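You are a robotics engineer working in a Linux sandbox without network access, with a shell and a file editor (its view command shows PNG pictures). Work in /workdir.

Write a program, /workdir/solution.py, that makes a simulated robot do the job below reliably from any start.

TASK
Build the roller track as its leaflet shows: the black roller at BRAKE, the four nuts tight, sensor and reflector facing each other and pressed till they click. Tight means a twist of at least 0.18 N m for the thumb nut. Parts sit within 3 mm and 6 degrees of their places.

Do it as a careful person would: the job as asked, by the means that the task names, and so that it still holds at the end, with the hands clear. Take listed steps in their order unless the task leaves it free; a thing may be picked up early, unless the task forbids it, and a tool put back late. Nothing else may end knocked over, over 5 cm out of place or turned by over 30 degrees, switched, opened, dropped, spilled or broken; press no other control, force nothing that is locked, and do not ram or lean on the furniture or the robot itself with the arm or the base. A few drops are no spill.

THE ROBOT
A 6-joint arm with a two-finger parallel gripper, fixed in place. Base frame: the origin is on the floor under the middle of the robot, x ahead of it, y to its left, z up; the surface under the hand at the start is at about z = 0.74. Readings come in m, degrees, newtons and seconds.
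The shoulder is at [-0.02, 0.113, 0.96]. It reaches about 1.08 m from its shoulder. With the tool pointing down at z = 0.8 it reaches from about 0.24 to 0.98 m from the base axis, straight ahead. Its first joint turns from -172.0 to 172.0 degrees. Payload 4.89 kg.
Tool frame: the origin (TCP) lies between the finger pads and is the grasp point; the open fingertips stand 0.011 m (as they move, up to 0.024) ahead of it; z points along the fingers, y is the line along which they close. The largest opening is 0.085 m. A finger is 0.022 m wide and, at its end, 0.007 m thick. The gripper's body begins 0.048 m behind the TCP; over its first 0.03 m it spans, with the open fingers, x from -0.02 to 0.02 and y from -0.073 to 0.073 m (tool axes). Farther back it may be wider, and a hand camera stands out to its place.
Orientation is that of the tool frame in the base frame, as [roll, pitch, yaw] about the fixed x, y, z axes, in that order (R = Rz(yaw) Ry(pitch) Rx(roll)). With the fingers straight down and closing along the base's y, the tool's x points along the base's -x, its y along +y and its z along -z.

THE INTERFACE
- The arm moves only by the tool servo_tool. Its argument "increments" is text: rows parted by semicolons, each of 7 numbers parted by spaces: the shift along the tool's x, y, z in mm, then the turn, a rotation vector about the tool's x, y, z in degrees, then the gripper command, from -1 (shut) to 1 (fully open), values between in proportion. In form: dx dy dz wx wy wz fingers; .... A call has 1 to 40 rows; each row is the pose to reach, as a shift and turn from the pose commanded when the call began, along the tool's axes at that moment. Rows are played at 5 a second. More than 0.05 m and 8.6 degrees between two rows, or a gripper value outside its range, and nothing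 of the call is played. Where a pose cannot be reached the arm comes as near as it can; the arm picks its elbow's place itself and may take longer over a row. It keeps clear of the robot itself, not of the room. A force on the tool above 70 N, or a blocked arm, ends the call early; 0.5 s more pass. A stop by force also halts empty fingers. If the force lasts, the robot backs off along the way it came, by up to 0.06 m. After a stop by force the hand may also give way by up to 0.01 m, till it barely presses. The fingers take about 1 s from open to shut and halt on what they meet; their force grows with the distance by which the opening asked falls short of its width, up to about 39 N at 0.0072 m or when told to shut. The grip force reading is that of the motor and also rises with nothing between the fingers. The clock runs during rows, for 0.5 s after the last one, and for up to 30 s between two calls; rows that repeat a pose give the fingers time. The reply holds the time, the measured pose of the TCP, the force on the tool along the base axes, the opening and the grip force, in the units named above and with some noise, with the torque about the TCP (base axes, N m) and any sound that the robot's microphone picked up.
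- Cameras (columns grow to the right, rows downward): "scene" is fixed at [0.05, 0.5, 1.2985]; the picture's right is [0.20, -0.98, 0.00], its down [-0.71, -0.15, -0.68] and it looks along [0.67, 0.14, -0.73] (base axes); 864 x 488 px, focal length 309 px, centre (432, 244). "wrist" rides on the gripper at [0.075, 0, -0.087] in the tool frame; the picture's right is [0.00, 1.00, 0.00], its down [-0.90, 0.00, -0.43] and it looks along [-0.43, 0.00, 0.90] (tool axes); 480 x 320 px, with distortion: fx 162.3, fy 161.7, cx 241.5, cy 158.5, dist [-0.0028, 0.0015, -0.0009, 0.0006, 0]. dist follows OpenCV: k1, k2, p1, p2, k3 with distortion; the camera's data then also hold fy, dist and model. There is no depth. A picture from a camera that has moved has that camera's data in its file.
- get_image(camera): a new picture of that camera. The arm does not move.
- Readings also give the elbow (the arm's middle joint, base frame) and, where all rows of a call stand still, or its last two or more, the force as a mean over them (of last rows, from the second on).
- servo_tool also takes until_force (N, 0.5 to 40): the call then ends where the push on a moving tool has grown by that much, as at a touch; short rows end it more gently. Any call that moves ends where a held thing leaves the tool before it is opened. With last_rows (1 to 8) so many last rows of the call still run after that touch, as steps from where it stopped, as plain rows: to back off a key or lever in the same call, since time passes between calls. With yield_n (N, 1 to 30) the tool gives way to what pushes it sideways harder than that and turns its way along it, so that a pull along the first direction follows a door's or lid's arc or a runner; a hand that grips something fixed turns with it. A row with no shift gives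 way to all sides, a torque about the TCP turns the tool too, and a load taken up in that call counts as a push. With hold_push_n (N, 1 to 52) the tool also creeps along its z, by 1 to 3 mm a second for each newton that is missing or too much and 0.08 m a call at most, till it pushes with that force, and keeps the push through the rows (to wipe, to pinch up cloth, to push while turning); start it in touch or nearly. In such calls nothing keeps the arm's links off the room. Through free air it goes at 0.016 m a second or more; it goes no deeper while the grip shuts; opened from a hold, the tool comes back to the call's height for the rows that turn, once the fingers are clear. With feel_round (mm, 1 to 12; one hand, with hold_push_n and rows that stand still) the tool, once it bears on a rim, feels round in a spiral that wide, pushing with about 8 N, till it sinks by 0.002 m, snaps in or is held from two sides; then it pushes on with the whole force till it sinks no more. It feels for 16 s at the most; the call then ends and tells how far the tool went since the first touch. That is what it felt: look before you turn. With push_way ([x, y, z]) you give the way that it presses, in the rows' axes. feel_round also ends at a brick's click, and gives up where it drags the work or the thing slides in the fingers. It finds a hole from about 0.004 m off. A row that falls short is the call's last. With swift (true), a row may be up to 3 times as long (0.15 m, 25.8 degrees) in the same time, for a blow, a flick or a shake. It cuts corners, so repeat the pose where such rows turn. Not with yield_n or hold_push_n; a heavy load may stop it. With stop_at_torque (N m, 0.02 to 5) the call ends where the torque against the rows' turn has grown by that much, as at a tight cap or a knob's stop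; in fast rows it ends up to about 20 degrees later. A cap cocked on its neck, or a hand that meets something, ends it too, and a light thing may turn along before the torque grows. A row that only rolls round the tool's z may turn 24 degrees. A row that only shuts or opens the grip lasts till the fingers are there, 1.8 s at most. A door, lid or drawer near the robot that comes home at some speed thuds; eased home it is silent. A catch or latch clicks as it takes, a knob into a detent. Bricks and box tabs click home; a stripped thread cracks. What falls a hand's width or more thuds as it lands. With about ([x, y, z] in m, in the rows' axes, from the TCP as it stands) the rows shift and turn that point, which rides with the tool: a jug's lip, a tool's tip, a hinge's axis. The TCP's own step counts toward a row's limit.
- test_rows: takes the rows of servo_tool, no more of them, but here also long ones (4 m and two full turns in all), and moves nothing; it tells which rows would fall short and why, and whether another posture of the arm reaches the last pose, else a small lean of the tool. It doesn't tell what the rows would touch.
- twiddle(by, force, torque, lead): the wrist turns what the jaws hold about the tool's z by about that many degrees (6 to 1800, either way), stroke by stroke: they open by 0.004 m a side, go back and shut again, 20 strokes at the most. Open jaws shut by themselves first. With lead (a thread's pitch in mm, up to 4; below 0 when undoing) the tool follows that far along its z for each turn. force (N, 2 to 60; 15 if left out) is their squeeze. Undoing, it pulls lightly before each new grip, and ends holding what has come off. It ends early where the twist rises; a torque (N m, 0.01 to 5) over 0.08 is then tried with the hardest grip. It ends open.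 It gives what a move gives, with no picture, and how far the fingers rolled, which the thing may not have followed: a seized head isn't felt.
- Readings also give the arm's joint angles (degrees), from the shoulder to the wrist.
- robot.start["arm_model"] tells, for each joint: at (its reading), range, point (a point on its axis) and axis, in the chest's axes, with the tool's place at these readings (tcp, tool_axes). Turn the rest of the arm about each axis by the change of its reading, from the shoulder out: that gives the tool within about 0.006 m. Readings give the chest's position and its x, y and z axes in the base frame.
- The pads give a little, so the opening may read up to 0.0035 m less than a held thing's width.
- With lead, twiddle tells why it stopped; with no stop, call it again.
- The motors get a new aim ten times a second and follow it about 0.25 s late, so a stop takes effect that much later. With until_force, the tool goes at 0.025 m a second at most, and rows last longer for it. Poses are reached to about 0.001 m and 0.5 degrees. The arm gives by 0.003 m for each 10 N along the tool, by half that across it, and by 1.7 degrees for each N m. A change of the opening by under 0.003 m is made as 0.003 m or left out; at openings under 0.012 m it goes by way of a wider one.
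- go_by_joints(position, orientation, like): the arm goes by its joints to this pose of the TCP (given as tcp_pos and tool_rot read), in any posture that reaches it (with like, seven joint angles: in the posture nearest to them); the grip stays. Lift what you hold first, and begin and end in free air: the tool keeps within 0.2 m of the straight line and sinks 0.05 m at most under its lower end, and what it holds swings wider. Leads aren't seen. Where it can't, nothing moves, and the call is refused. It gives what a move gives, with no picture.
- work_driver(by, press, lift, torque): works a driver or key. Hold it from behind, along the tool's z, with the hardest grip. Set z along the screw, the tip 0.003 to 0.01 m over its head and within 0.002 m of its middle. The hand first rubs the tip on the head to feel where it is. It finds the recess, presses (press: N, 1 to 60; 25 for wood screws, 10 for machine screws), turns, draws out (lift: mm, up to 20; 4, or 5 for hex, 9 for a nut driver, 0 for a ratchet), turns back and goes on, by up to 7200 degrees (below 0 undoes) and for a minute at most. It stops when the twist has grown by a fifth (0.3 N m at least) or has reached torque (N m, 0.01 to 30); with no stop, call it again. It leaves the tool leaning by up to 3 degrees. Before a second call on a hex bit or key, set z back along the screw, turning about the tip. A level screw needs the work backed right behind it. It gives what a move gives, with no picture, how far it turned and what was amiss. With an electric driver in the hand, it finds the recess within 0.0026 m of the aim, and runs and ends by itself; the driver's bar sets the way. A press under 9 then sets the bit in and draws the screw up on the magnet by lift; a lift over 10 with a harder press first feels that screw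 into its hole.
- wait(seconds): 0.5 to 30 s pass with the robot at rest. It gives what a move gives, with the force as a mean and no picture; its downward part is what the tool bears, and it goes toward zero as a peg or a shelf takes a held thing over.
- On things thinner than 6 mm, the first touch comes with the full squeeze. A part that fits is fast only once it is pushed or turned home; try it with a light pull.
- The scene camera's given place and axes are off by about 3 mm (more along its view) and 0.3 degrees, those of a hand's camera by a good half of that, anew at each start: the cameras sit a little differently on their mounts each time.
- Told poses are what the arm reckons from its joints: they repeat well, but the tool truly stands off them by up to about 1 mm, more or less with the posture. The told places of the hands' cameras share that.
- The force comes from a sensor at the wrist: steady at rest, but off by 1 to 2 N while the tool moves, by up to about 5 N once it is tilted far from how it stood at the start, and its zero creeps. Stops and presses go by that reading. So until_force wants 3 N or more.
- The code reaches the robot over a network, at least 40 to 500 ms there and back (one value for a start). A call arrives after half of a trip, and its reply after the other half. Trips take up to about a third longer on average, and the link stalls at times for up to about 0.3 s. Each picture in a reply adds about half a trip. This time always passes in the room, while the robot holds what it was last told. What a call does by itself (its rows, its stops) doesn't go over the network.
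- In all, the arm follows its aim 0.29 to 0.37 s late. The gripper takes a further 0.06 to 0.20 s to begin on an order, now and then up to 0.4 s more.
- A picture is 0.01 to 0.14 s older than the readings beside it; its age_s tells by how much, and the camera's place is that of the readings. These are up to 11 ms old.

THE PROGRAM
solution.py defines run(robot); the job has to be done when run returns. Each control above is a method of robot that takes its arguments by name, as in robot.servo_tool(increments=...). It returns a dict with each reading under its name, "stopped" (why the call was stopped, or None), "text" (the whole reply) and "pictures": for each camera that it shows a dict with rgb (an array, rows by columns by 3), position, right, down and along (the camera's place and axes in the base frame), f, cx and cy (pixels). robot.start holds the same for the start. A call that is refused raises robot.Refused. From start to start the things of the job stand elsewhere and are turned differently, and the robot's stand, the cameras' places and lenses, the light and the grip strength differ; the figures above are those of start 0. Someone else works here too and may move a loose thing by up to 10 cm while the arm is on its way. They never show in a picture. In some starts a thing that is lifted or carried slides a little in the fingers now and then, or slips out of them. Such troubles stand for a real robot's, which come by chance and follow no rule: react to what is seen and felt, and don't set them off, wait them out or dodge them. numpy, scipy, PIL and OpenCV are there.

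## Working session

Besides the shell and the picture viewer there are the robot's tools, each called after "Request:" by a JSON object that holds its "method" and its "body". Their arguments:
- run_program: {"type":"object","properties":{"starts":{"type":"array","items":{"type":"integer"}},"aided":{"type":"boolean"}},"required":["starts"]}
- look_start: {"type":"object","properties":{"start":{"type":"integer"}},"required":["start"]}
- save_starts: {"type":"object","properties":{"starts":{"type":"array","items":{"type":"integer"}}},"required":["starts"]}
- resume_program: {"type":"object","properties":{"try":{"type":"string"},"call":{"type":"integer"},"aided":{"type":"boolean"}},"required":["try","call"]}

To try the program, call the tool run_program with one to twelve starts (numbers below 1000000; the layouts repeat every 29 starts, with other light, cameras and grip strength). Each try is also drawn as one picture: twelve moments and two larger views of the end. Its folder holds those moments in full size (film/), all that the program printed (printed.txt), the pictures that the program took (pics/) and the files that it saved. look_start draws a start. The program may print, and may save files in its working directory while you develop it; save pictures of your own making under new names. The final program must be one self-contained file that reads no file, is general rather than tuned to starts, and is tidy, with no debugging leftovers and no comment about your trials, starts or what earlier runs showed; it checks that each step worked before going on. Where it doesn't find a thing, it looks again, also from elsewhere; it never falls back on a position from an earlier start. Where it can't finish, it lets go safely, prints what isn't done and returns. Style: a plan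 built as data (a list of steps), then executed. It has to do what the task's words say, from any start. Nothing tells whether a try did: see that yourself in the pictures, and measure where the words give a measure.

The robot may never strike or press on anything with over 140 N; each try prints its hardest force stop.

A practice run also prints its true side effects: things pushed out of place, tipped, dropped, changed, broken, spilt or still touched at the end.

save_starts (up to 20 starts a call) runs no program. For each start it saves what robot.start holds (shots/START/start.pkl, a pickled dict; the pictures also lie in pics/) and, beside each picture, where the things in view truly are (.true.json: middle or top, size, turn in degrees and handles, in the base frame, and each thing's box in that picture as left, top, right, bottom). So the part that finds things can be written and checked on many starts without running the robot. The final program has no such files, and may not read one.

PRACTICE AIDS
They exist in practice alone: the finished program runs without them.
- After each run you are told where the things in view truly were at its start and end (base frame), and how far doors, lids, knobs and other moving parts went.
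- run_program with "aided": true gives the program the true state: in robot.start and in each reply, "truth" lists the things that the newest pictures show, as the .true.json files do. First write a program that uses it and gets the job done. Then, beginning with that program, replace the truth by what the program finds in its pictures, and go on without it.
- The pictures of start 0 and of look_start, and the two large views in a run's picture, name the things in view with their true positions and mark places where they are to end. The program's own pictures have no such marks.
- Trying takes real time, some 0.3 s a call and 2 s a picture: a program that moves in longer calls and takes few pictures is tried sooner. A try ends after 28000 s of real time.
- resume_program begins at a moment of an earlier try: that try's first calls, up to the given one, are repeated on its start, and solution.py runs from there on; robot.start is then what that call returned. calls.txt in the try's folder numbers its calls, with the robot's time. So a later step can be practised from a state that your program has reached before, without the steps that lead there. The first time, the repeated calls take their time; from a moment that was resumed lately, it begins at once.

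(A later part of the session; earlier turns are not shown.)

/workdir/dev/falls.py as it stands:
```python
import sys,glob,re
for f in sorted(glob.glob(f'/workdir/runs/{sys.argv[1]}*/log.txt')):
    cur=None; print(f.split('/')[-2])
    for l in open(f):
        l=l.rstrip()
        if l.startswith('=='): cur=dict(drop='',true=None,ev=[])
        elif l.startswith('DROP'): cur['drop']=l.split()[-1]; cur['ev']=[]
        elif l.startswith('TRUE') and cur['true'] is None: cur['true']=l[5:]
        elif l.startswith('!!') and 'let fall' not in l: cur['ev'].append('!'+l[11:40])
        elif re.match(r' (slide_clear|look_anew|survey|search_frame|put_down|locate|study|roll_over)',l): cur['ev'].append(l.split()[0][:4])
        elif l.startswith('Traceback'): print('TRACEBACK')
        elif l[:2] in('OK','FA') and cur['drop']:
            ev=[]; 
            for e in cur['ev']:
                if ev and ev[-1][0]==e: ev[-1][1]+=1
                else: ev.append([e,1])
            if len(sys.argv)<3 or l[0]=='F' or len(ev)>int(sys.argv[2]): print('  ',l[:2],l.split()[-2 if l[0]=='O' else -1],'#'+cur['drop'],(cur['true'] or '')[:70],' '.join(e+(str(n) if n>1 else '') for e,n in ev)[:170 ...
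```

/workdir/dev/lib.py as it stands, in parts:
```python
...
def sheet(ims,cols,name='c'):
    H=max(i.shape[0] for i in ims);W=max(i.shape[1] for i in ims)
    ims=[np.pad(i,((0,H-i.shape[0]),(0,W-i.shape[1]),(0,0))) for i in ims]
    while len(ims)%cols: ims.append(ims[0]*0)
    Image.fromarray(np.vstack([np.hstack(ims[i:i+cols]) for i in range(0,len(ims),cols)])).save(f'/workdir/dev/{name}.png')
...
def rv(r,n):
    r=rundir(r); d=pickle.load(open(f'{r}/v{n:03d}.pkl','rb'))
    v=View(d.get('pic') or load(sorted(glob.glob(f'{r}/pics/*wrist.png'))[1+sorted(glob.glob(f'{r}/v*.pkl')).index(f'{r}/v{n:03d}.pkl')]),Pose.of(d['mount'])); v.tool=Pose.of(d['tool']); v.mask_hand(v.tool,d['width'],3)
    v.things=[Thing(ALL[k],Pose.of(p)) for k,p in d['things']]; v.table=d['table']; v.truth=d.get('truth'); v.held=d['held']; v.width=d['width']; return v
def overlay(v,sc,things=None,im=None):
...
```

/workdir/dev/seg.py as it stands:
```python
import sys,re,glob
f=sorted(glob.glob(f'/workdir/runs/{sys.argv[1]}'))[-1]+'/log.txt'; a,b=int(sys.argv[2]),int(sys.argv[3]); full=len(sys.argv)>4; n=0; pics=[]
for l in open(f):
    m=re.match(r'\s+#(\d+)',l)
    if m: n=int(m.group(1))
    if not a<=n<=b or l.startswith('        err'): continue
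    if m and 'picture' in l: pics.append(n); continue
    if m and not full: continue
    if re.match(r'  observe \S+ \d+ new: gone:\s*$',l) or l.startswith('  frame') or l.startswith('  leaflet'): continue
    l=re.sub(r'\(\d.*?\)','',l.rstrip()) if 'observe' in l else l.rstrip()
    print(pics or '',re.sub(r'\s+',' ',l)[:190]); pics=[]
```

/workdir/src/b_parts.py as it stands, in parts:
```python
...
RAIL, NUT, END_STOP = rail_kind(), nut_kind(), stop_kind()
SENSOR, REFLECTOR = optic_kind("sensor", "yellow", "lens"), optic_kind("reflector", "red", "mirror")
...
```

Request:
{"method": "run_program", "body": {"starts": [1,3,6,10,14,20], "aided": true}}

```text
start 1: the program ran to its end; ended at 3306 s after 1489 calls; force stops 0; side effects: none; picture: runs/052_start1/film.png
truly, at the start (base frame, m): track frame middle [0.576, 0.683, 0.784], turned -47.0 degrees; black brake roller middle [0.268, 0.886, 0.761], turned -7.0 degrees; blue roller middle [0.149, 0.9, 0.761], turned -7.0 degrees; blue roller middle [0.209, 0.893, 0.761], turned -7.0 degrees; blue roller middle [0.328, 0.879, 0.761], turned -7.0 degrees; blue roller middle [0.813, 0.538, 0.761], turned -42.0 degrees; blue roller middle [0.857, 0.498, 0.761], turned -42.0 degrees; blue roller middle [0.902, 0.458, 0.761], turned -42.0 degrees; guide rail middle [0.4, 0.513, 0.748], turned -44.0 degrees; guide rail middle [0.464, 0.542, 0.748], turned 128.0 degrees; end stop middle [0.524, 0.356, 0.758], turned -66.0 degrees; thumb nut middle [0.28, 0.705, 0.747], turned -65.0 degrees; thumb nut middle [0.644, 0.349, 0.747], turned -66.0 degrees; thumb nut middle [0.244, 0.646, 0.747], turned 127.0 degrees; thumb nut middle [0.77, 0.354, 0.747], turned 84.0 degrees; light sensor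 middle [0.694, 0.396, 0.751], turned 25.0 degrees
truly, at the end (base frame, m): track frame middle [0.551, 0.648, 0.784], turned -47.0 degrees; black brake roller middle [0.451, 0.755, 0.787], turned -47.0 degrees; blue roller middle [0.641, 0.554, 0.787], turned -47.0 degrees; blue roller middle [0.609, 0.588, 0.787], turned -47.0 degrees; blue roller middle [0.577, 0.621, 0.787], turned -47.0 degrees; blue roller middle [0.483, 0.722, 0.787], turned -47.0 degrees; blue roller middle [0.546, 0.654, 0.787], turned -47.0 degrees; blue roller middle [0.514, 0.688, 0.787], turned -47.0 degrees; guide rail middle [0.59, 0.695, 0.808], turned -47.0 degrees; guide rail middle [0.548, 0.656, 0.81], turned 131.0 degrees; end stop middle [0.666, 0.526, 0.802], turned -47.0 degrees; thumb nut middle [0.423, 0.697, 0.828], turned 172.0 degrees; thumb nut middle [0.511, 0.779, 0.828], turned -98.0 degrees; thumb nut middle [0.581, 0.529, 0.828], turned 37.0 degrees; light sensor middle [0.532, 0.546, 0.823], turned -47.0 degrees; reflector middle [0.51, 0.651, 0.799], turned -47.0 degrees
FAIL put on guide rail 2
FAIL start thumb nut 4
FAIL put on the reflector

start 3: the program ran to its end; ended at 3009 s after 1339 calls; force stops 0; side effects: rt reflector on the floor; picture: runs/052_start3/film.png
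truly, at the start (base frame, m): track frame middle [0.604, 0.46, 0.784], turned 129.0 degrees; black brake roller middle [0.385, 0.729, 0.761], turned -40.0 degrees; blue roller middle [0.292, 0.806, 0.761], turned -40.0 degrees; blue roller middle [0.338, 0.768, 0.761], turned -40.0 degrees; blue roller middle [0.431, 0.691, 0.761], turned -40.0 degrees; blue roller middle [0.8, 0.312, 0.761], turned -49.0 degrees; blue roller middle [0.839, 0.267, 0.761], turned -49.0 degrees; blue roller middle [0.878, 0.221, 0.761], turned -49.0 degrees; guide rail middle [0.475, 0.323, 0.748], turned -44.0 degrees; guide rail middle [0.491, 0.357, 0.748], turned -46.0 degrees; end stop middle [0.985, 0.136, 0.758], turned 76.0 degrees; thumb nut middle [0.252, 0.534, 0.747], turned 144.0 degrees; thumb nut middle [0.717, 0.042, 0.747], turned 135.0 degrees; thumb nut middle [0.324, 0.54, 0.747], turned 142.0 degrees; thumb nut middle [0.679, 0.105, 0.747], turned -152.0 degrees; light sensor middle [0.643, 0.184, 0.751], turned 91.0 degrees
truly, at the end (base frame, m): track frame middle [0.604, 0.46, 0.784], turned 129.0 degrees; black brake roller middle [0.696, 0.347, 0.787], turned -51.0 degrees; blue roller middle [0.523, 0.562, 0.787], turned -51.0 degrees; blue roller middle [0.552, 0.526, 0.787], turned -51.0 degrees; blue roller middle [0.639, 0.418, 0.787], turned -51.0 degrees; blue roller middle [0.668, 0.383, 0.787], turned -51.0 degrees; blue roller middle [0.61, 0.454, 0.787], turned -51.0 degrees; blue roller middle [0.581, 0.49, 0.787], turned -51.0 degrees; guide rail middle [0.656, 0.491, 0.808], turned -51.0 degrees; guide rail middle [0.562, 0.416, 0.808], turned -51.0 degrees; end stop middle [0.569, 0.503, 0.803], turned 129.0 degrees; thumb nut middle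 [0.635, 0.326, 0.828], turned 45.0 degrees; thumb nut middle [0.615, 0.488, 0.771], turned 32.0 degrees; thumb nut middle [0.728, 0.402, 0.828], turned 8.0 degrees; thumb nut middle [0.583, 0.581, 0.828], turned 143.0 degrees; light sensor middle [0.631, 0.56, 0.823], turned 130.0 degrees
FAIL start thumb nut 4
FAIL put on the end stop
FAIL put on the reflector

start 6: the program ran to its end; ended at 2433 s after 1013 calls; force stops 0; side effects: rt nut on the floor; picture: runs/052_start6/film.png
truly, at the start (base frame, m): track frame middle [0.558, 0.537, 0.784], turned -39.0 degrees; black brake roller middle [0.364, 0.831, 0.761], turned -61.0 degrees; blue roller middle [0.307, 0.936, 0.761], turned -61.0 degrees; blue roller middle [0.335, 0.884, 0.761], turned -61.0 degrees; blue roller middle [0.393, 0.778, 0.761], turned -61.0 degrees; blue roller middle [0.778, 0.362, 0.761], turned -67.0 degrees; blue roller middle [0.801, 0.307, 0.761], turned -67.0 degrees; blue roller middle [0.824, 0.251, 0.761], turned -67.0 degrees; guide rail middle [0.432, 0.31, 0.748], turned -40.0 degrees; guide rail middle [0.419, 0.454, 0.748], turned -43.0 degrees; end stop middle [0.702, 0.123, 0.758], turned 134.0 degrees; thumb nut middle [0.247, 0.549, 0.747], turned 121.0 degrees; thumb nut middle [0.891, 0.149, 0.747], turned 135.0 degrees; thumb nut middle [0.306, 0.49, 0.747], turned 173.0 degrees; thumb nut middle [0.669, 0.173, 0.747], turned 11.0 degrees; light sensor middle [0.656, 0.298, 0.751], turned 72.0 degrees
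truly, at the end (base frame, m): track frame middle [0.557, 0.537, 0.784], turned -39.0 degrees; black brake roller middle [0.444, 0.629, 0.787], turned -38.0 degrees; blue roller middle [0.48, 0.6, 0.787], turned -38.0 degrees; blue roller middle [0.624, 0.486, 0.787], turned -39.0 degrees; blue roller middle [0.516, 0.571, 0.787], turned -39.0 degrees; blue roller middle [0.552, 0.542, 0.787], turned -39.0 degrees; blue roller middle [0.588, 0.513, 0.787], turned -39.0 degrees; blue roller middle [0.66, 0.456, 0.787], turned -39.0 degrees; guide rail middle [0.513, 0.495, 0.808], turned -39.0 degrees; guide rail middle [0.588, 0.589, 0.808], turned -39.0 degrees; end stop middle [0.689, 0.433, 0.802], turned 142.0 degrees; thumb nut middle [0.424, 0.567, 0.828], turned 41.0 degrees; thumb nut middle [0.604, 0.423, 0.828], turned -57.0 degrees; thumb nut middle [0.499, 0.661, 0.828], turned 61.0 degrees; light sensor middle [0.553, 0.434, 0.823], turned -39.0 degrees; reflector middle [0.777, 0.347, 0.763], turned 20.0 degrees
FAIL start thumb nut 4
FAIL put on the reflector

start 10: the program ran to its end; ended at 2395 s after 1085 calls; force stops 0; side effects: none; picture: runs/052_start10/film.png
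truly, at the start (base frame, m): track frame middle [0.674, 0.529, 0.784], turned -46.0 degrees; black brake roller middle [0.463, 0.793, 0.761], turned -44.0 degrees; blue roller middle [0.377, 0.876, 0.761], turned -44.0 degrees; blue roller middle [0.42, 0.835, 0.761], turned -44.0 degrees; blue roller middle [0.506, 0.751, 0.761], turned -44.0 degrees; blue roller middle [0.891, 0.391, 0.761], turned -38.0 degrees; blue roller middle [0.939, 0.354, 0.761], turned -38.0 degrees; blue roller middle [0.986, 0.317, 0.761], turned -38.0 degrees; guide rail middle [0.487, 0.417, 0.748], turned -52.0 degrees; guide rail middle [0.608, 0.407, 0.748], turned -46.0 degrees; end stop middle [0.725, 0.185, 0.758], turned -38.0 degrees; thumb nut middle [0.325, 0.546, 0.747], turned 84.0 degrees; thumb nut middle [0.794, 0.105, 0.747], turned -94.0 degrees; thumb nut middle [0.386, 0.646, 0.747], turned -170.0 degrees; thumb nut middle [0.847, 0.149, 0.747], turned -30.0 degrees; light sensor middle [0.854, 0.26, 0.751], turned 131.0 degrees
truly, at the end (base frame, m): track frame middle [0.67, 0.525, 0.784], turned -46.0 degrees; black brake roller middle [0.568, 0.63, 0.787], turned -46.0 degrees; blue roller middle [0.761, 0.432, 0.787], turned -46.0 degrees; blue roller middle [0.728, 0.466, 0.787], turned -46.0 degrees; blue roller middle [0.665, 0.531, 0.787], turned -46.0 degrees; blue roller middle [0.633, 0.564, 0.787], turned -46.0 degrees; blue roller middle [0.696, 0.498, 0.787], turned 134.0 degrees; blue roller middle [0.601, 0.598, 0.787], turned -46.0 degrees; guide rail middle [0.706, 0.573, 0.808], turned -46.0 degrees; guide rail middle [0.621, 0.49, 0.808], turned -46.0 degrees; end stop middle [0.722, 0.323, 0.758], turned -76.0 degrees; thumb nut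 middle [0.627, 0.655, 0.828], turned 14.0 degrees; thumb nut middle [0.701, 0.407, 0.828], turned -176.0 degrees; thumb nut middle [0.541, 0.572, 0.828], turned -91.0 degrees; light sensor middle [0.652, 0.423, 0.823], turned -45.0 degrees; reflector middle [0.773, 0.54, 0.823], turned -46.0 degrees
FAIL start thumb nut 4
FAIL put on the end stop

start 14: the program ran to its end; ended at 3758 s after 1481 calls; force stops 0; side effects: rt nut on the floor; picture: runs/052_start14/film.png
truly, at the start (base frame, m): track frame middle [0.609, 0.51, 0.784], turned -50.0 degrees; black brake roller middle [0.381, 0.711, 0.761], turned -46.0 degrees; blue roller middle [0.297, 0.796, 0.761], turned -46.0 degrees; blue roller middle [0.339, 0.753, 0.761], turned -46.0 degrees; blue roller middle [0.423, 0.668, 0.761], turned -46.0 degrees; blue roller middle [0.766, 0.327, 0.761], turned -32.0 degrees; blue roller middle [0.817, 0.295, 0.761], turned -32.0 degrees; blue roller middle [0.868, 0.264, 0.761], turned -32.0 degrees; guide rail middle [0.489, 0.276, 0.748], turned 128.0 degrees; guide rail middle [0.486, 0.384, 0.748], turned -39.0 degrees; end stop middle [0.827, 0.133, 0.758], turned 34.0 degrees; thumb nut middle [0.302, 0.497, 0.747], turned -139.0 degrees; thumb nut middle [0.843, 0.023, 0.747], turned -46.0 degrees; thumb nut middle [0.363, 0.41, 0.747], turned 134.0 degrees; thumb nut middle [0.75, 0.068, 0.747], turned -137.0 degrees; light sensor middle [0.648, 0.166, 0.751], turned -73.0 degrees
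truly, at the end (base frame, m): 
FAIL put on guide rail 2
FAIL start thumb nut 4
FAIL put on the end stop
FAIL put on the sensor

start 20: the program ran to its end; ended at 5274 s after 2133 calls; force stops 0; side effects: rt sensor on the floor; picture: runs/052_start20/film.png
truly, at the start (base frame, m): track frame middle [0.676, 0.571, 0.784], turned -43.0 degrees; black brake roller middle [0.478, 0.813, 0.761], turned -20.0 degrees; blue roller middle [0.365, 0.855, 0.761], turned -20.0 degrees; blue roller middle [0.422, 0.834, 0.761], turned -20.0 degrees; blue roller middle [0.534, 0.793, 0.761], turned -20.0 degrees; blue roller middle [0.842, 0.399, 0.761], turned -24.0 degrees; blue roller middle [0.896, 0.375, 0.761], turned -24.0 degrees; blue roller middle [0.951, 0.35, 0.761], turned -24.0 degrees; guide rail middle [0.507, 0.434, 0.748], turned -45.0 degrees; guide rail middle [0.545, 0.472, 0.748], turned -42.0 degrees; end stop middle [0.672, 0.224, 0.758], turned -171.0 degrees; thumb nut middle [0.297, 0.655, 0.747], turned -179.0 degrees; thumb nut middle [0.782, 0.091, 0.747], turned 94.0 degrees; thumb nut middle [0.424, 0.617, 0.747], turned 65.0 degrees; thumb nut middle [0.899, 0.117, 0.747], turned -121.0 degrees; light sensor middle [0.7, 0.291, 0.751], turned -31.0 degrees
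truly, at the end (base frame, m): track frame middle [0.653, 0.547, 0.784], turned -43.0 degrees; black brake roller middle [0.547, 0.647, 0.787], turned -43.0 degrees; blue roller middle [0.748, 0.458, 0.787], turned -43.0 degrees; blue roller middle [0.714, 0.49, 0.787], turned -43.0 degrees; blue roller middle [0.68, 0.522, 0.787], turned -43.0 degrees; blue roller middle [0.614, 0.584, 0.787], turned -43.0 degrees; blue roller middle [0.647, 0.552, 0.787], turned -42.0 degrees; blue roller middle [0.58, 0.615, 0.787], turned -43.0 degrees; guide rail middle [0.687, 0.597, 0.808], turned -43.0 degrees; guide rail middle [0.569, 0.519, 0.791], turned -41.0 degrees; end stop middle [0.78, 0.384, 0.749], turned -131.0 degrees; thumb nut middle [0.772, 0.518, 0.828], turned -87.0 degrees; thumb nut middle [0.522, 0.587, 0.828], turned 68.0 degrees; thumb nut middle [0.418, 0.628, 0.747], turned 62.0 degrees; thumb nut middle [0.707, 0.481, 0.809], turned -99.0 degrees; reflector middle [0.736, 0.491, 0.808], turned 137.0 degrees
FAIL put on guide rail 2
FAIL start thumb nut 2
FAIL start thumb nut 3
FAIL put on the end stop
FAIL put on the reflector
FAIL put on the sensor
```

```bash
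cd /workdir/dev; python3 falls.py 052 | cut -c1-230
```

```text
052_start1
   OK 1 #168 [([-5, -203, 9], 3, 0), ([3, -1, 71], 176, 90)] 
   OK 1 #461 [] stud2 put_ stud put_ stud
   OK 2 #559 [([281, -137, 8], -19, 0), ([-370, -157, 8], -13, 180), ([364, -42, 8] stud
   OK 3 #652 [] stud2
   FA 4 #759 [([-267, 266, 14], 84, 90)] surv stud surv3 sear stud2 !no thumb nut is to be seen surv sear stud2 surv sear stud surv !no thumb nut is to be seen surv sear stud2 surv sear stud2 !no thumb nut is to
   OK stop #936 [([184, -111, 19], 0, 0)] stud2 !the end stop doesn't go home stud2 !the end stop doesn't go home stud2
   FA reflector #1171 [] surv sear surv3 sear surv2 !no reflector is to be seen surv sear surv3 sear surv2 !no reflector is to be seen surv sear surv3 sear surv2 !no reflector is to be seen
   OK sensor #1432 [([-76, -174, 12], 159, 90)] stud2 put_ stud
052_start10
   OK 1 #165 [([-49, -207, 8], -6, 0), ([31, -147, 8], -1, 90)] roll5 !the fingertips don't find the look
   OK 2 #324 [] 
   OK 1 #371 [] stud2 put_ stud put_ stud
   OK 2 #468 [([-255, -233, 7], 130, 0), ([388, -205, 7], -48, 0), ([84, -18, 7], 4 stud
   OK 3 #517 [([190, -105, 7], -44, 0), ([84, -18, 7], 4, 0)] stud2
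   FA stop #816 [([181, -104, 18], -30, 0)] stud8 !no end stop is to be seen stud8 !no end stop is to be seen stud8 !no end stop is to be seen
   OK reflector #938 [] stud2 put_ stud
   OK sensor #1029 [([50, -180, 11], -98, 90)] stud2 put_ stud
052_start14
   OK 1 #211 [([100, -241, 8], 178, 0), ([-6, -79, 56], 5, 52)] 
   OK 1 #645 [([-156, -150, 7], -92, 0), ([522, -135, 7], 4, 0), ([-83, -251, 7], - stud2
   OK 2 #696 [] stud2
   OK 3 #747 [] stud2 put_ stud put_ stud
   FA stop #1092 [] stud8 !no end stop is to be seen stud8 !no end stop is to be seen stud8 !no end stop is to be seen
   OK reflector #1212 [] stud2 put_ stud
   FA sensor #1303 [] stud2 !the sensor doesn't go home stud2 !the sensor doesn't go home stud2 !the sensor doesn't go home
052_start20
   OK 1 #202 [([-30, -182, 8], -2, 0), ([-43, -81, 52], 1, 20)] 
   OK 1 #1028 [([-207, -112, 22], -146, 0), ([405, -244, 7], 137, 0), ([-215, -106,  stud3
   FA 2 #1085 [([-208, -111, 22], -146, 0), ([-216, -105, 7], 107, 0), ([83, -11, 69 stud sear surv stud surv stud surv stud !no thumb nut is to be seen stud sear surv stud surv stud surv stud !no thumb nut is to be seen stud sear
   OK 4 #1397 [([-213, -121, 7], -93, 0), ([-228, -100, 7], 105, 0), ([83, -11, 69], stud2 !stopped in row 6: the held th stud2 put_ stud put_ stud
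   FA stop #1520 [([203, -32, 9], -88, 90)] stud2 surv stud surv stud surv2 !no end stop is to be seen stud sear stud surv stud2 surv stud !no end stop is to be seen stud2 surv stud surv stud3 !no end stop is to be
   FA reflector #1686 [] surv sear surv3 sear surv2 !no reflector is to be seen surv sear surv3 sear surv2 !no reflector is to be seen surv sear surv3 sear surv2 !no reflector is to be seen
   FA sensor #1928 [([-420, -775, -729], -88, 90)] surv sear surv3 sear surv2 !no sensor is to be seen surv sear surv3 sear surv2 !no sensor is to be seen surv sear surv3 sear surv2 !no sensor is to be seen
052_start3
   OK 1 #155 [([-25, 187, 8], -173, 0), ([-7, 139, 8], -176, 0)] 
   OK 2 #209 [([-25, 187, 8], -173, 0)] look slid look
   OK 1 #275 [([279, 227, 7], 15, 0), ([-396, 175, 7], 6, 0), ([116, 85, 7], 3, 0), stud3 put_ !stopped in row 16: the held t stud2 put_ stud2 put_ stud
   OK 2 #410 [([279, 227, 7], 15, 0), ([-396, 176, 7], 6, 0), ([-217, 112, 7], 86,  stud2
   OK 3 #461 [([15, -24, 31], -97, 94), ([-218, 111, 7], 86, 0)] stud2
   FA stop #752 [([55, 0, 63], 0, 53)] surv sear surv3 sear surv2 !no end stop is to be seen surv sear surv3 sear surv2 !no end stop is to be seen surv sear surv3 sear surv2 !no end stop is to be seen
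   FA reflector #973 [] surv sear surv3 sear surv2 !no reflector is to be seen surv sear surv3 sear surv2 !no reflector is to be seen surv sear surv3 sear surv2 !no reflector is to be seen
   OK sensor #1234 [([314, 214, 11], 129, 90)] stud2 put_ !stopped in row 24: the held t stud2 put_ stud put_ stud
052_start6
   OK 1 #165 [([44, -256, 8], -1, 0), ([-43, -139, 8], -4, 90)] roll3
   OK 2 #237 [([21, -166, 8], -1, 0)] 
   OK 1 #282 [([-250, -185, 7], 160, 0), ([503, -94, 7], 174, 0), ([363, -2190, -72 stud
   OK 2 #333 [([503, -95, 7], 174, 0), ([359, -2191, -727], -179, 90), ([-35, -148, stud2
   OK 3 #384 [([210, -76, 7], -47, 0), ([360, -2190, -727], -179, 90)] stud2
   OK stop #685 [] stud2
   FA reflector #736 [] stud5 look surv sear surv2 stud3 surv !no reflector is to be seen stud8 !no reflector is to be seen stud6 surv stud7 !no reflector is to be seen
   OK sensor #957 [([135, -184, 11], 134, 90)] stud2 put_ stud
```

```bash
cd /workdir/dev; python3 seg.py 052_start10 816 850 | cut -c1-170 | head -24; echo; python3 seg.py 052_start14 1092 1120 | cut -c1-170 | head -16; echo;  python3 seg.py 052_start6 736 775 | cut -c1-170 | head -24; echo; python3 seg.py 052_start20 1520 1550 | cut -c1-170 | head -18
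```

```text
 DROP end stop 12 [168. -0. 164.] 816
 !! TROUBLE let fall
  recover
[821]  observe 0.2s 3 new: end stop[ 182 -108 18]0.94 gone:
[823] TRUE [([181, -104, 18], -30, 0)]
  mount end stop
  check end stop
[825]  shows 0.71 0.0 [0.04 -0.84 -0.76 -1.07 0.02 -0.26]
[827]  shows 0.35 0.0 [1.65 0.54 3.58 -0.60 -4.15 -0.83]
  study
[829]  observe 0.7s 3 new: end stop[ 181 -108 18]0.88 gone:
  study
[831]  observe 0.7s 3 new: end stop[ 181 -108 18]0.87 gone:
  study
[833]  observe 0.9s 3 new: end stop[ 181 -108 18]0.87 gone:
  study
[835]  observe 0.9s 3 new: end stop[ 181 -108 18]0.87 gone:
  study
[837]  observe 0.7s 3 new: end stop[ 182 -108 18]0.88 gone:
  study
[839]  observe 0.6s 3 new: end stop[ 182 -108 18]0.87 gone:
  study
[841]  observe 0.7s 3 new: end stop[ 182 -108 18]0.87 gone:
  study

 DROP end stop 11 [168. 1. 164.] 1092
 !! TROUBLE let fall
  recover
[1097]  observe 0.4s 4 new: end stop[225 -3 9]0.85 gone:
[1099] TRUE []
  mount end stop
  check end stop
[1101]  shows 0.65 0.0 [-0.25 -1.16 -0.64 -0.88 0.18 0.18]
[1103]  shows 0.4 0.0 [1.82 0.94 2.35 0.22 -2.19 0.14]
  study
[1105]  observe 0.7s 4 new: end stop[227 -6 9]0.67 gone:
  study
[1107]  observe 0.9s 4 new: end stop[227 -5 9]0.68 gone:
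  study
[1109]  observe 0.7s 4 new: end stop[227 -5 9]0.68 gone:
  study

 DROP reflector 13 [133. 24. 164.] 736
 !! TROUBLE let fall
  recover
[741]  observe 0.3s 2 new: reflector[299 -10 11]0.65 gone:
[743] TRUE []
  mount reflector
  check reflector
[745]  shows 0.49 0.0 [-0.15 0.02 1.45 0.36 0.02 -0.01]
[747]  shows 0.32 0.16 [1.01 -1.81 0.83 0.16 0.17 0.45]
  study
[749]  observe 0.4s 2 new: reflector[281 -3 11]0.62 gone:
  study
[751]  observe 0.3s 2 new: reflector[293 1 11]0.66 gone: reflector[281 -3 11]0.62
  study
[753]  observe 0.3s 2 new: reflector[286 -5 11]0.63 gone: reflector[293 1 11]0.66
  study
[755]  observe 0.3s 2 new: reflector[289 -4 11]0.65 gone: reflector[286 -5 11]0.63
  study
[757, 759]  attitudes [(-462, [0, 1, 0]), (-492, [1, 0, 0])]
[761]  attitudes [(-817, [1, 0, 0]), (-842, [0, 1, 0])]
  route 0.0s reflector [289. -6. 10.] None
  stations
[763]  route 0.3s reflector [289. -6. 10.] None
  look_anew

 DROP end stop 10 [171. -12. 164.] 1520
 !! TROUBLE let fall
  recover
[1525]  observe 0.9s 4 new: end stop[202 -64 9]0.65 gone:
[1527] TRUE [([203, -32, 9], -88, 90)]
  mount end stop
  check end stop
[1529]  shows 0.58 0.0 [-0.04 -1.74 0.14 -0.58 0.07 0.18]
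[1531]  shows 0.45 0.0 [1.81 1.25 2.05 0.15 -1.91 0.24]
  study
[1533]  observe 0.2s 4 new: end stop[201 -63 9]0.55 gone:
  study
[1535]  survey
[1537, 1539, 1541]  observe 0.4s 4 new: end stop[202 -63 9]0.92 gone:
  study
[1543]  survey
[1545, 1547, 1549]  observe 0.4s 4 new: end stop[202 -64 9]0.61 gone:
  study
```

```bash
cd /workdir/dev; python3 seg.py 052_start1 775 812 | cut -c1-170 | head -22; echo; python3 seg.py 052_start1 958 1000 full| cut -c1-170 | head -44; echo; python3 seg.py 052_start14 1325 1365 | cut -c1-170 | head -20
```

```text
[776]  study
[778]  survey
[780, 782, 784]  survey
[786, 788, 790]  survey
[792, 794, 796]  search_frame
[798, 800, 802, 804, 806]  observe 0.7s 4 new: thumb nut[-265 227 12]0.74 gone:
  study
[808]  observe 0.3s 4 new: thumb nut[-260 225 12]0.77 gone:
  study
[810] !! TROUBLE no thumb nut is to be seen
  recover

  #958 t2150 servo {'until_force': 6} 7 p [183.58 -110.49 40.62] F [-0.5 0.1 0.7] w 28.5
  #959 t2152 servo 1 p [183.66 -110.56 39.82] F [-0.8 -0. 0.7] w 17.9
  #960 t2154 servo 8 p [184.12 -111.81 90.42] F [-0.6 0.1 -0.7] w 17.9
[961]  held 1.0 0.95 [-0.46 0.22 -0.00 0.02 -0.30 -0.08]
  insert end stop
  #962 t2157 servo 10 p [168.17 -0.28 119.92] F [-0.4 0.3 0.2] w 17.9
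[963]  held 1.0 0.95 [-0.49 0.21 0.08 0.00 -0.37 -0.08]
  #964 t2158 servo 4 p [168.57 0.04 113.02] F [-0.4 0.3 0.2] w 17.9
  #965 t2160 servo 3 p [168.50 0.11 109.52] F [0.1 0.2 0. ] w 17.9
  #966 t2161 servo 2 p [167.81 -0.34 107.32] F [-0.1 -0.1 -0.1] w 17.9
  #967 t2163 servo {'until_force': 6} 19 p [168.30 -0.11 101.42] F [-0.4 0.4 3.4] w 17.9 stopped in row 9: touch
  #968 t2166 servo {'until_force': 6} 15 p [168.09 -0.19 97.72] F [-0.4 0.2 2.6] w 17.9 stopped in row 9: touch
  #969 t2168 servo {'until_force': 6} 12 p [168.43 0.18 95.12] F [-0.1 -0.1 5.2] w 17.9 stopped in row 8: touch
  #970 t2170 servo {'until_force': 6} 11 p [168.50 0.11 94.92] F [-0. 0.3 3. ] w 17.9 stopped in row 6: touch
  #971 t2175 servo {'hold_push_n': 12, 'feel_round': 3, 'push_way': [-0.003490651415223732, -0.006981217765734895, 0.999969538511651]} 5 p [168.52 -0.60 94.52] F [0.3 0.3
  #972 t2177 servo {'until_force': 6} 10 p [168.52 -0.60 94.42] F [0.3 0.2 4.2] w 17.9 stopped in row 6: touch
  #973 t2180 servo 10 p [168.31 -0.53 117.72] F [-0.5 0.2 -0.7] w 17.9
  #974 t2181 servo 2 p [168.32 -0.81 120.32] F [ 0.1 -0.1 -0.4] w 17.9
[975]  held 1.0 0.96 [-0.51 0.19 0.09 0.01 -0.41 -0.04]
  #976 t2182 servo 4 p [167.61 0.48 112.62] F [-0.3 0.3 0.2] w 17.9
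  #977 t2184 servo 3 p [168.85 -0.40 109.02] F [-0.8 0.3 -0.1] w 17.9
  #978 t2185 servo 2 p [167.94 -0.65 107.02] F [-0.4 0.2 0.2] w 17.9
  #979 t2188 servo {'until_force': 6} 19 p [168.05 0.21 98.82] F [0.4 0.1 3.7] w 17.9 stopped in row 11: touch
  #980 t2190 servo {'until_force': 6} 13 p [168.47 0.22 95.22] F [ 0.3 -0.3 5.4] w 17.9 stopped in row 9: touch
  #981 t2192 servo {'until_force': 6} 11 p [168.18 0.49 94.82] F [-0.1 0.2 4.3] w 17.9 stopped in row 6: touch
  #982 t2200 servo {'hold_push_n': 12, 'feel_round': 3, 'push_way': [-0.008726535498373936, -1.222980050563649e-16, 0.9999619230641715]} 5 p [167.37 1.39 94.92] F [ 0.1 -
  #983 t2202 servo {'until_force': 6} 11 p [167.37 1.39 94.72] F [-0.4 -0.6 4.6] w 17.9 stopped in row 6: touch
  #984 t2204 servo 10 p [167.43 1.88 117.52] F [-0.4 0.3 -0.6] w 17.9
  #985 t2205 servo 2 p [168.13 -0.00 120.52] F [-0.6 0.4 -0.3] w 17.9
[986]  held 1.0 0.95 [-0.44 0.19 0.03 -0.00 -0.36 0.11]
  #987 t2207 servo 4 p [167.93 -0.48 112.12] F [-0.4 0.3 0.2] w 17.9
  #988 t2208 servo 2 p [168.06 -0.33 109.92] F [-0.3 0.1 0.2] w 17.9
  #989 t2209 servo 3 p [167.99 -0.26 106.62] F [-0.6 0. 0.2] w 17.9
  #990 t2212 servo {'until_force': 6} 18 p [168.12 0.03 96.52] F [-0.2 0.1 1.1] w 17.9 stopped in row 11: touch
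  #991 t2214 servo {'until_force': 6} 12 p [168.33 0.24 94.82] F [-0.1 -0.2 4.4] w 17.9 stopped in row 7: touch
  #992 t2216 servo {'until_force': 6} 10 p [168.11 0.45 93.82] F [-1.1 -0.2 4.3] w 17.9 stopped in row 6: touch
  #993 t2222 servo {'hold_push_n': 12, 'feel_round': 3, 'push_way': [2.168404344971009e-19, -0.0034906514152236376, 0.9999939076577904]} 5 p [167.09 -0.79 94.82] F [0.1 0
  #994 t2224 servo {'until_force': 6} 10 p [167.51 -0.77 94.52] F [-1.1 -0.2 5. ] w 17.9 stopped in row 5: touch
  #995 t2227 servo 10 p [166.57 -0.03 117.62] F [-0.5 0.2 -0.4] w 17.9
 !! TROUBLE the end stop doesn't go home
  recover
  #996 t2228 servo 1 p [166.57 -0.03 117.52] F [-0.8 0. -0.7] w 17.9
  #997 t2230 servo 8 p [166.65 -0.24 167.92] F [-0.3 0.3 -0.6] w 17.9
  #998 t2232 servo 9 p [184.47 -111.21 74.72] F [-0.3 -0.2 -0.1] w 17.9

[1328]  held 0.86 1.0 [0.11 -0.29 0.16 0.00 1.04 0.02]
  insert sensor
[1330]  held 0.86 0.98 [0.41 -0.37 0.32 0.00 -0.01 -0.00]
[1340]  held 0.84 0.97 [0.07 -0.45 0.51 0.00 0.22 0.01]
[1350]  held 0.86 0.97 [0.08 -0.49 0.50 0.00 0.23 -0.03]
 !! TROUBLE the sensor doesn't go home
  recover
```

```bash
cd /workdir/dev; rm -f c.png; python3 - <<'E'
from lib import *
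vs=[rv('052_start20',n) for n in (1533,1535)]+[rv('052_start10',831),rv('052_start14',1105),rv('052_start6',757),rv('052_start1',808)]
sheet([cv2.resize(overlay(v,2,[t for t in v.things if t.kind in (END_STOP,REFLECTOR,NUT)]),None,fx=.55,fy=.55,interpolation=cv2.INTER_AREA) for v in vs],3)
E
```

```text
(no output)
```

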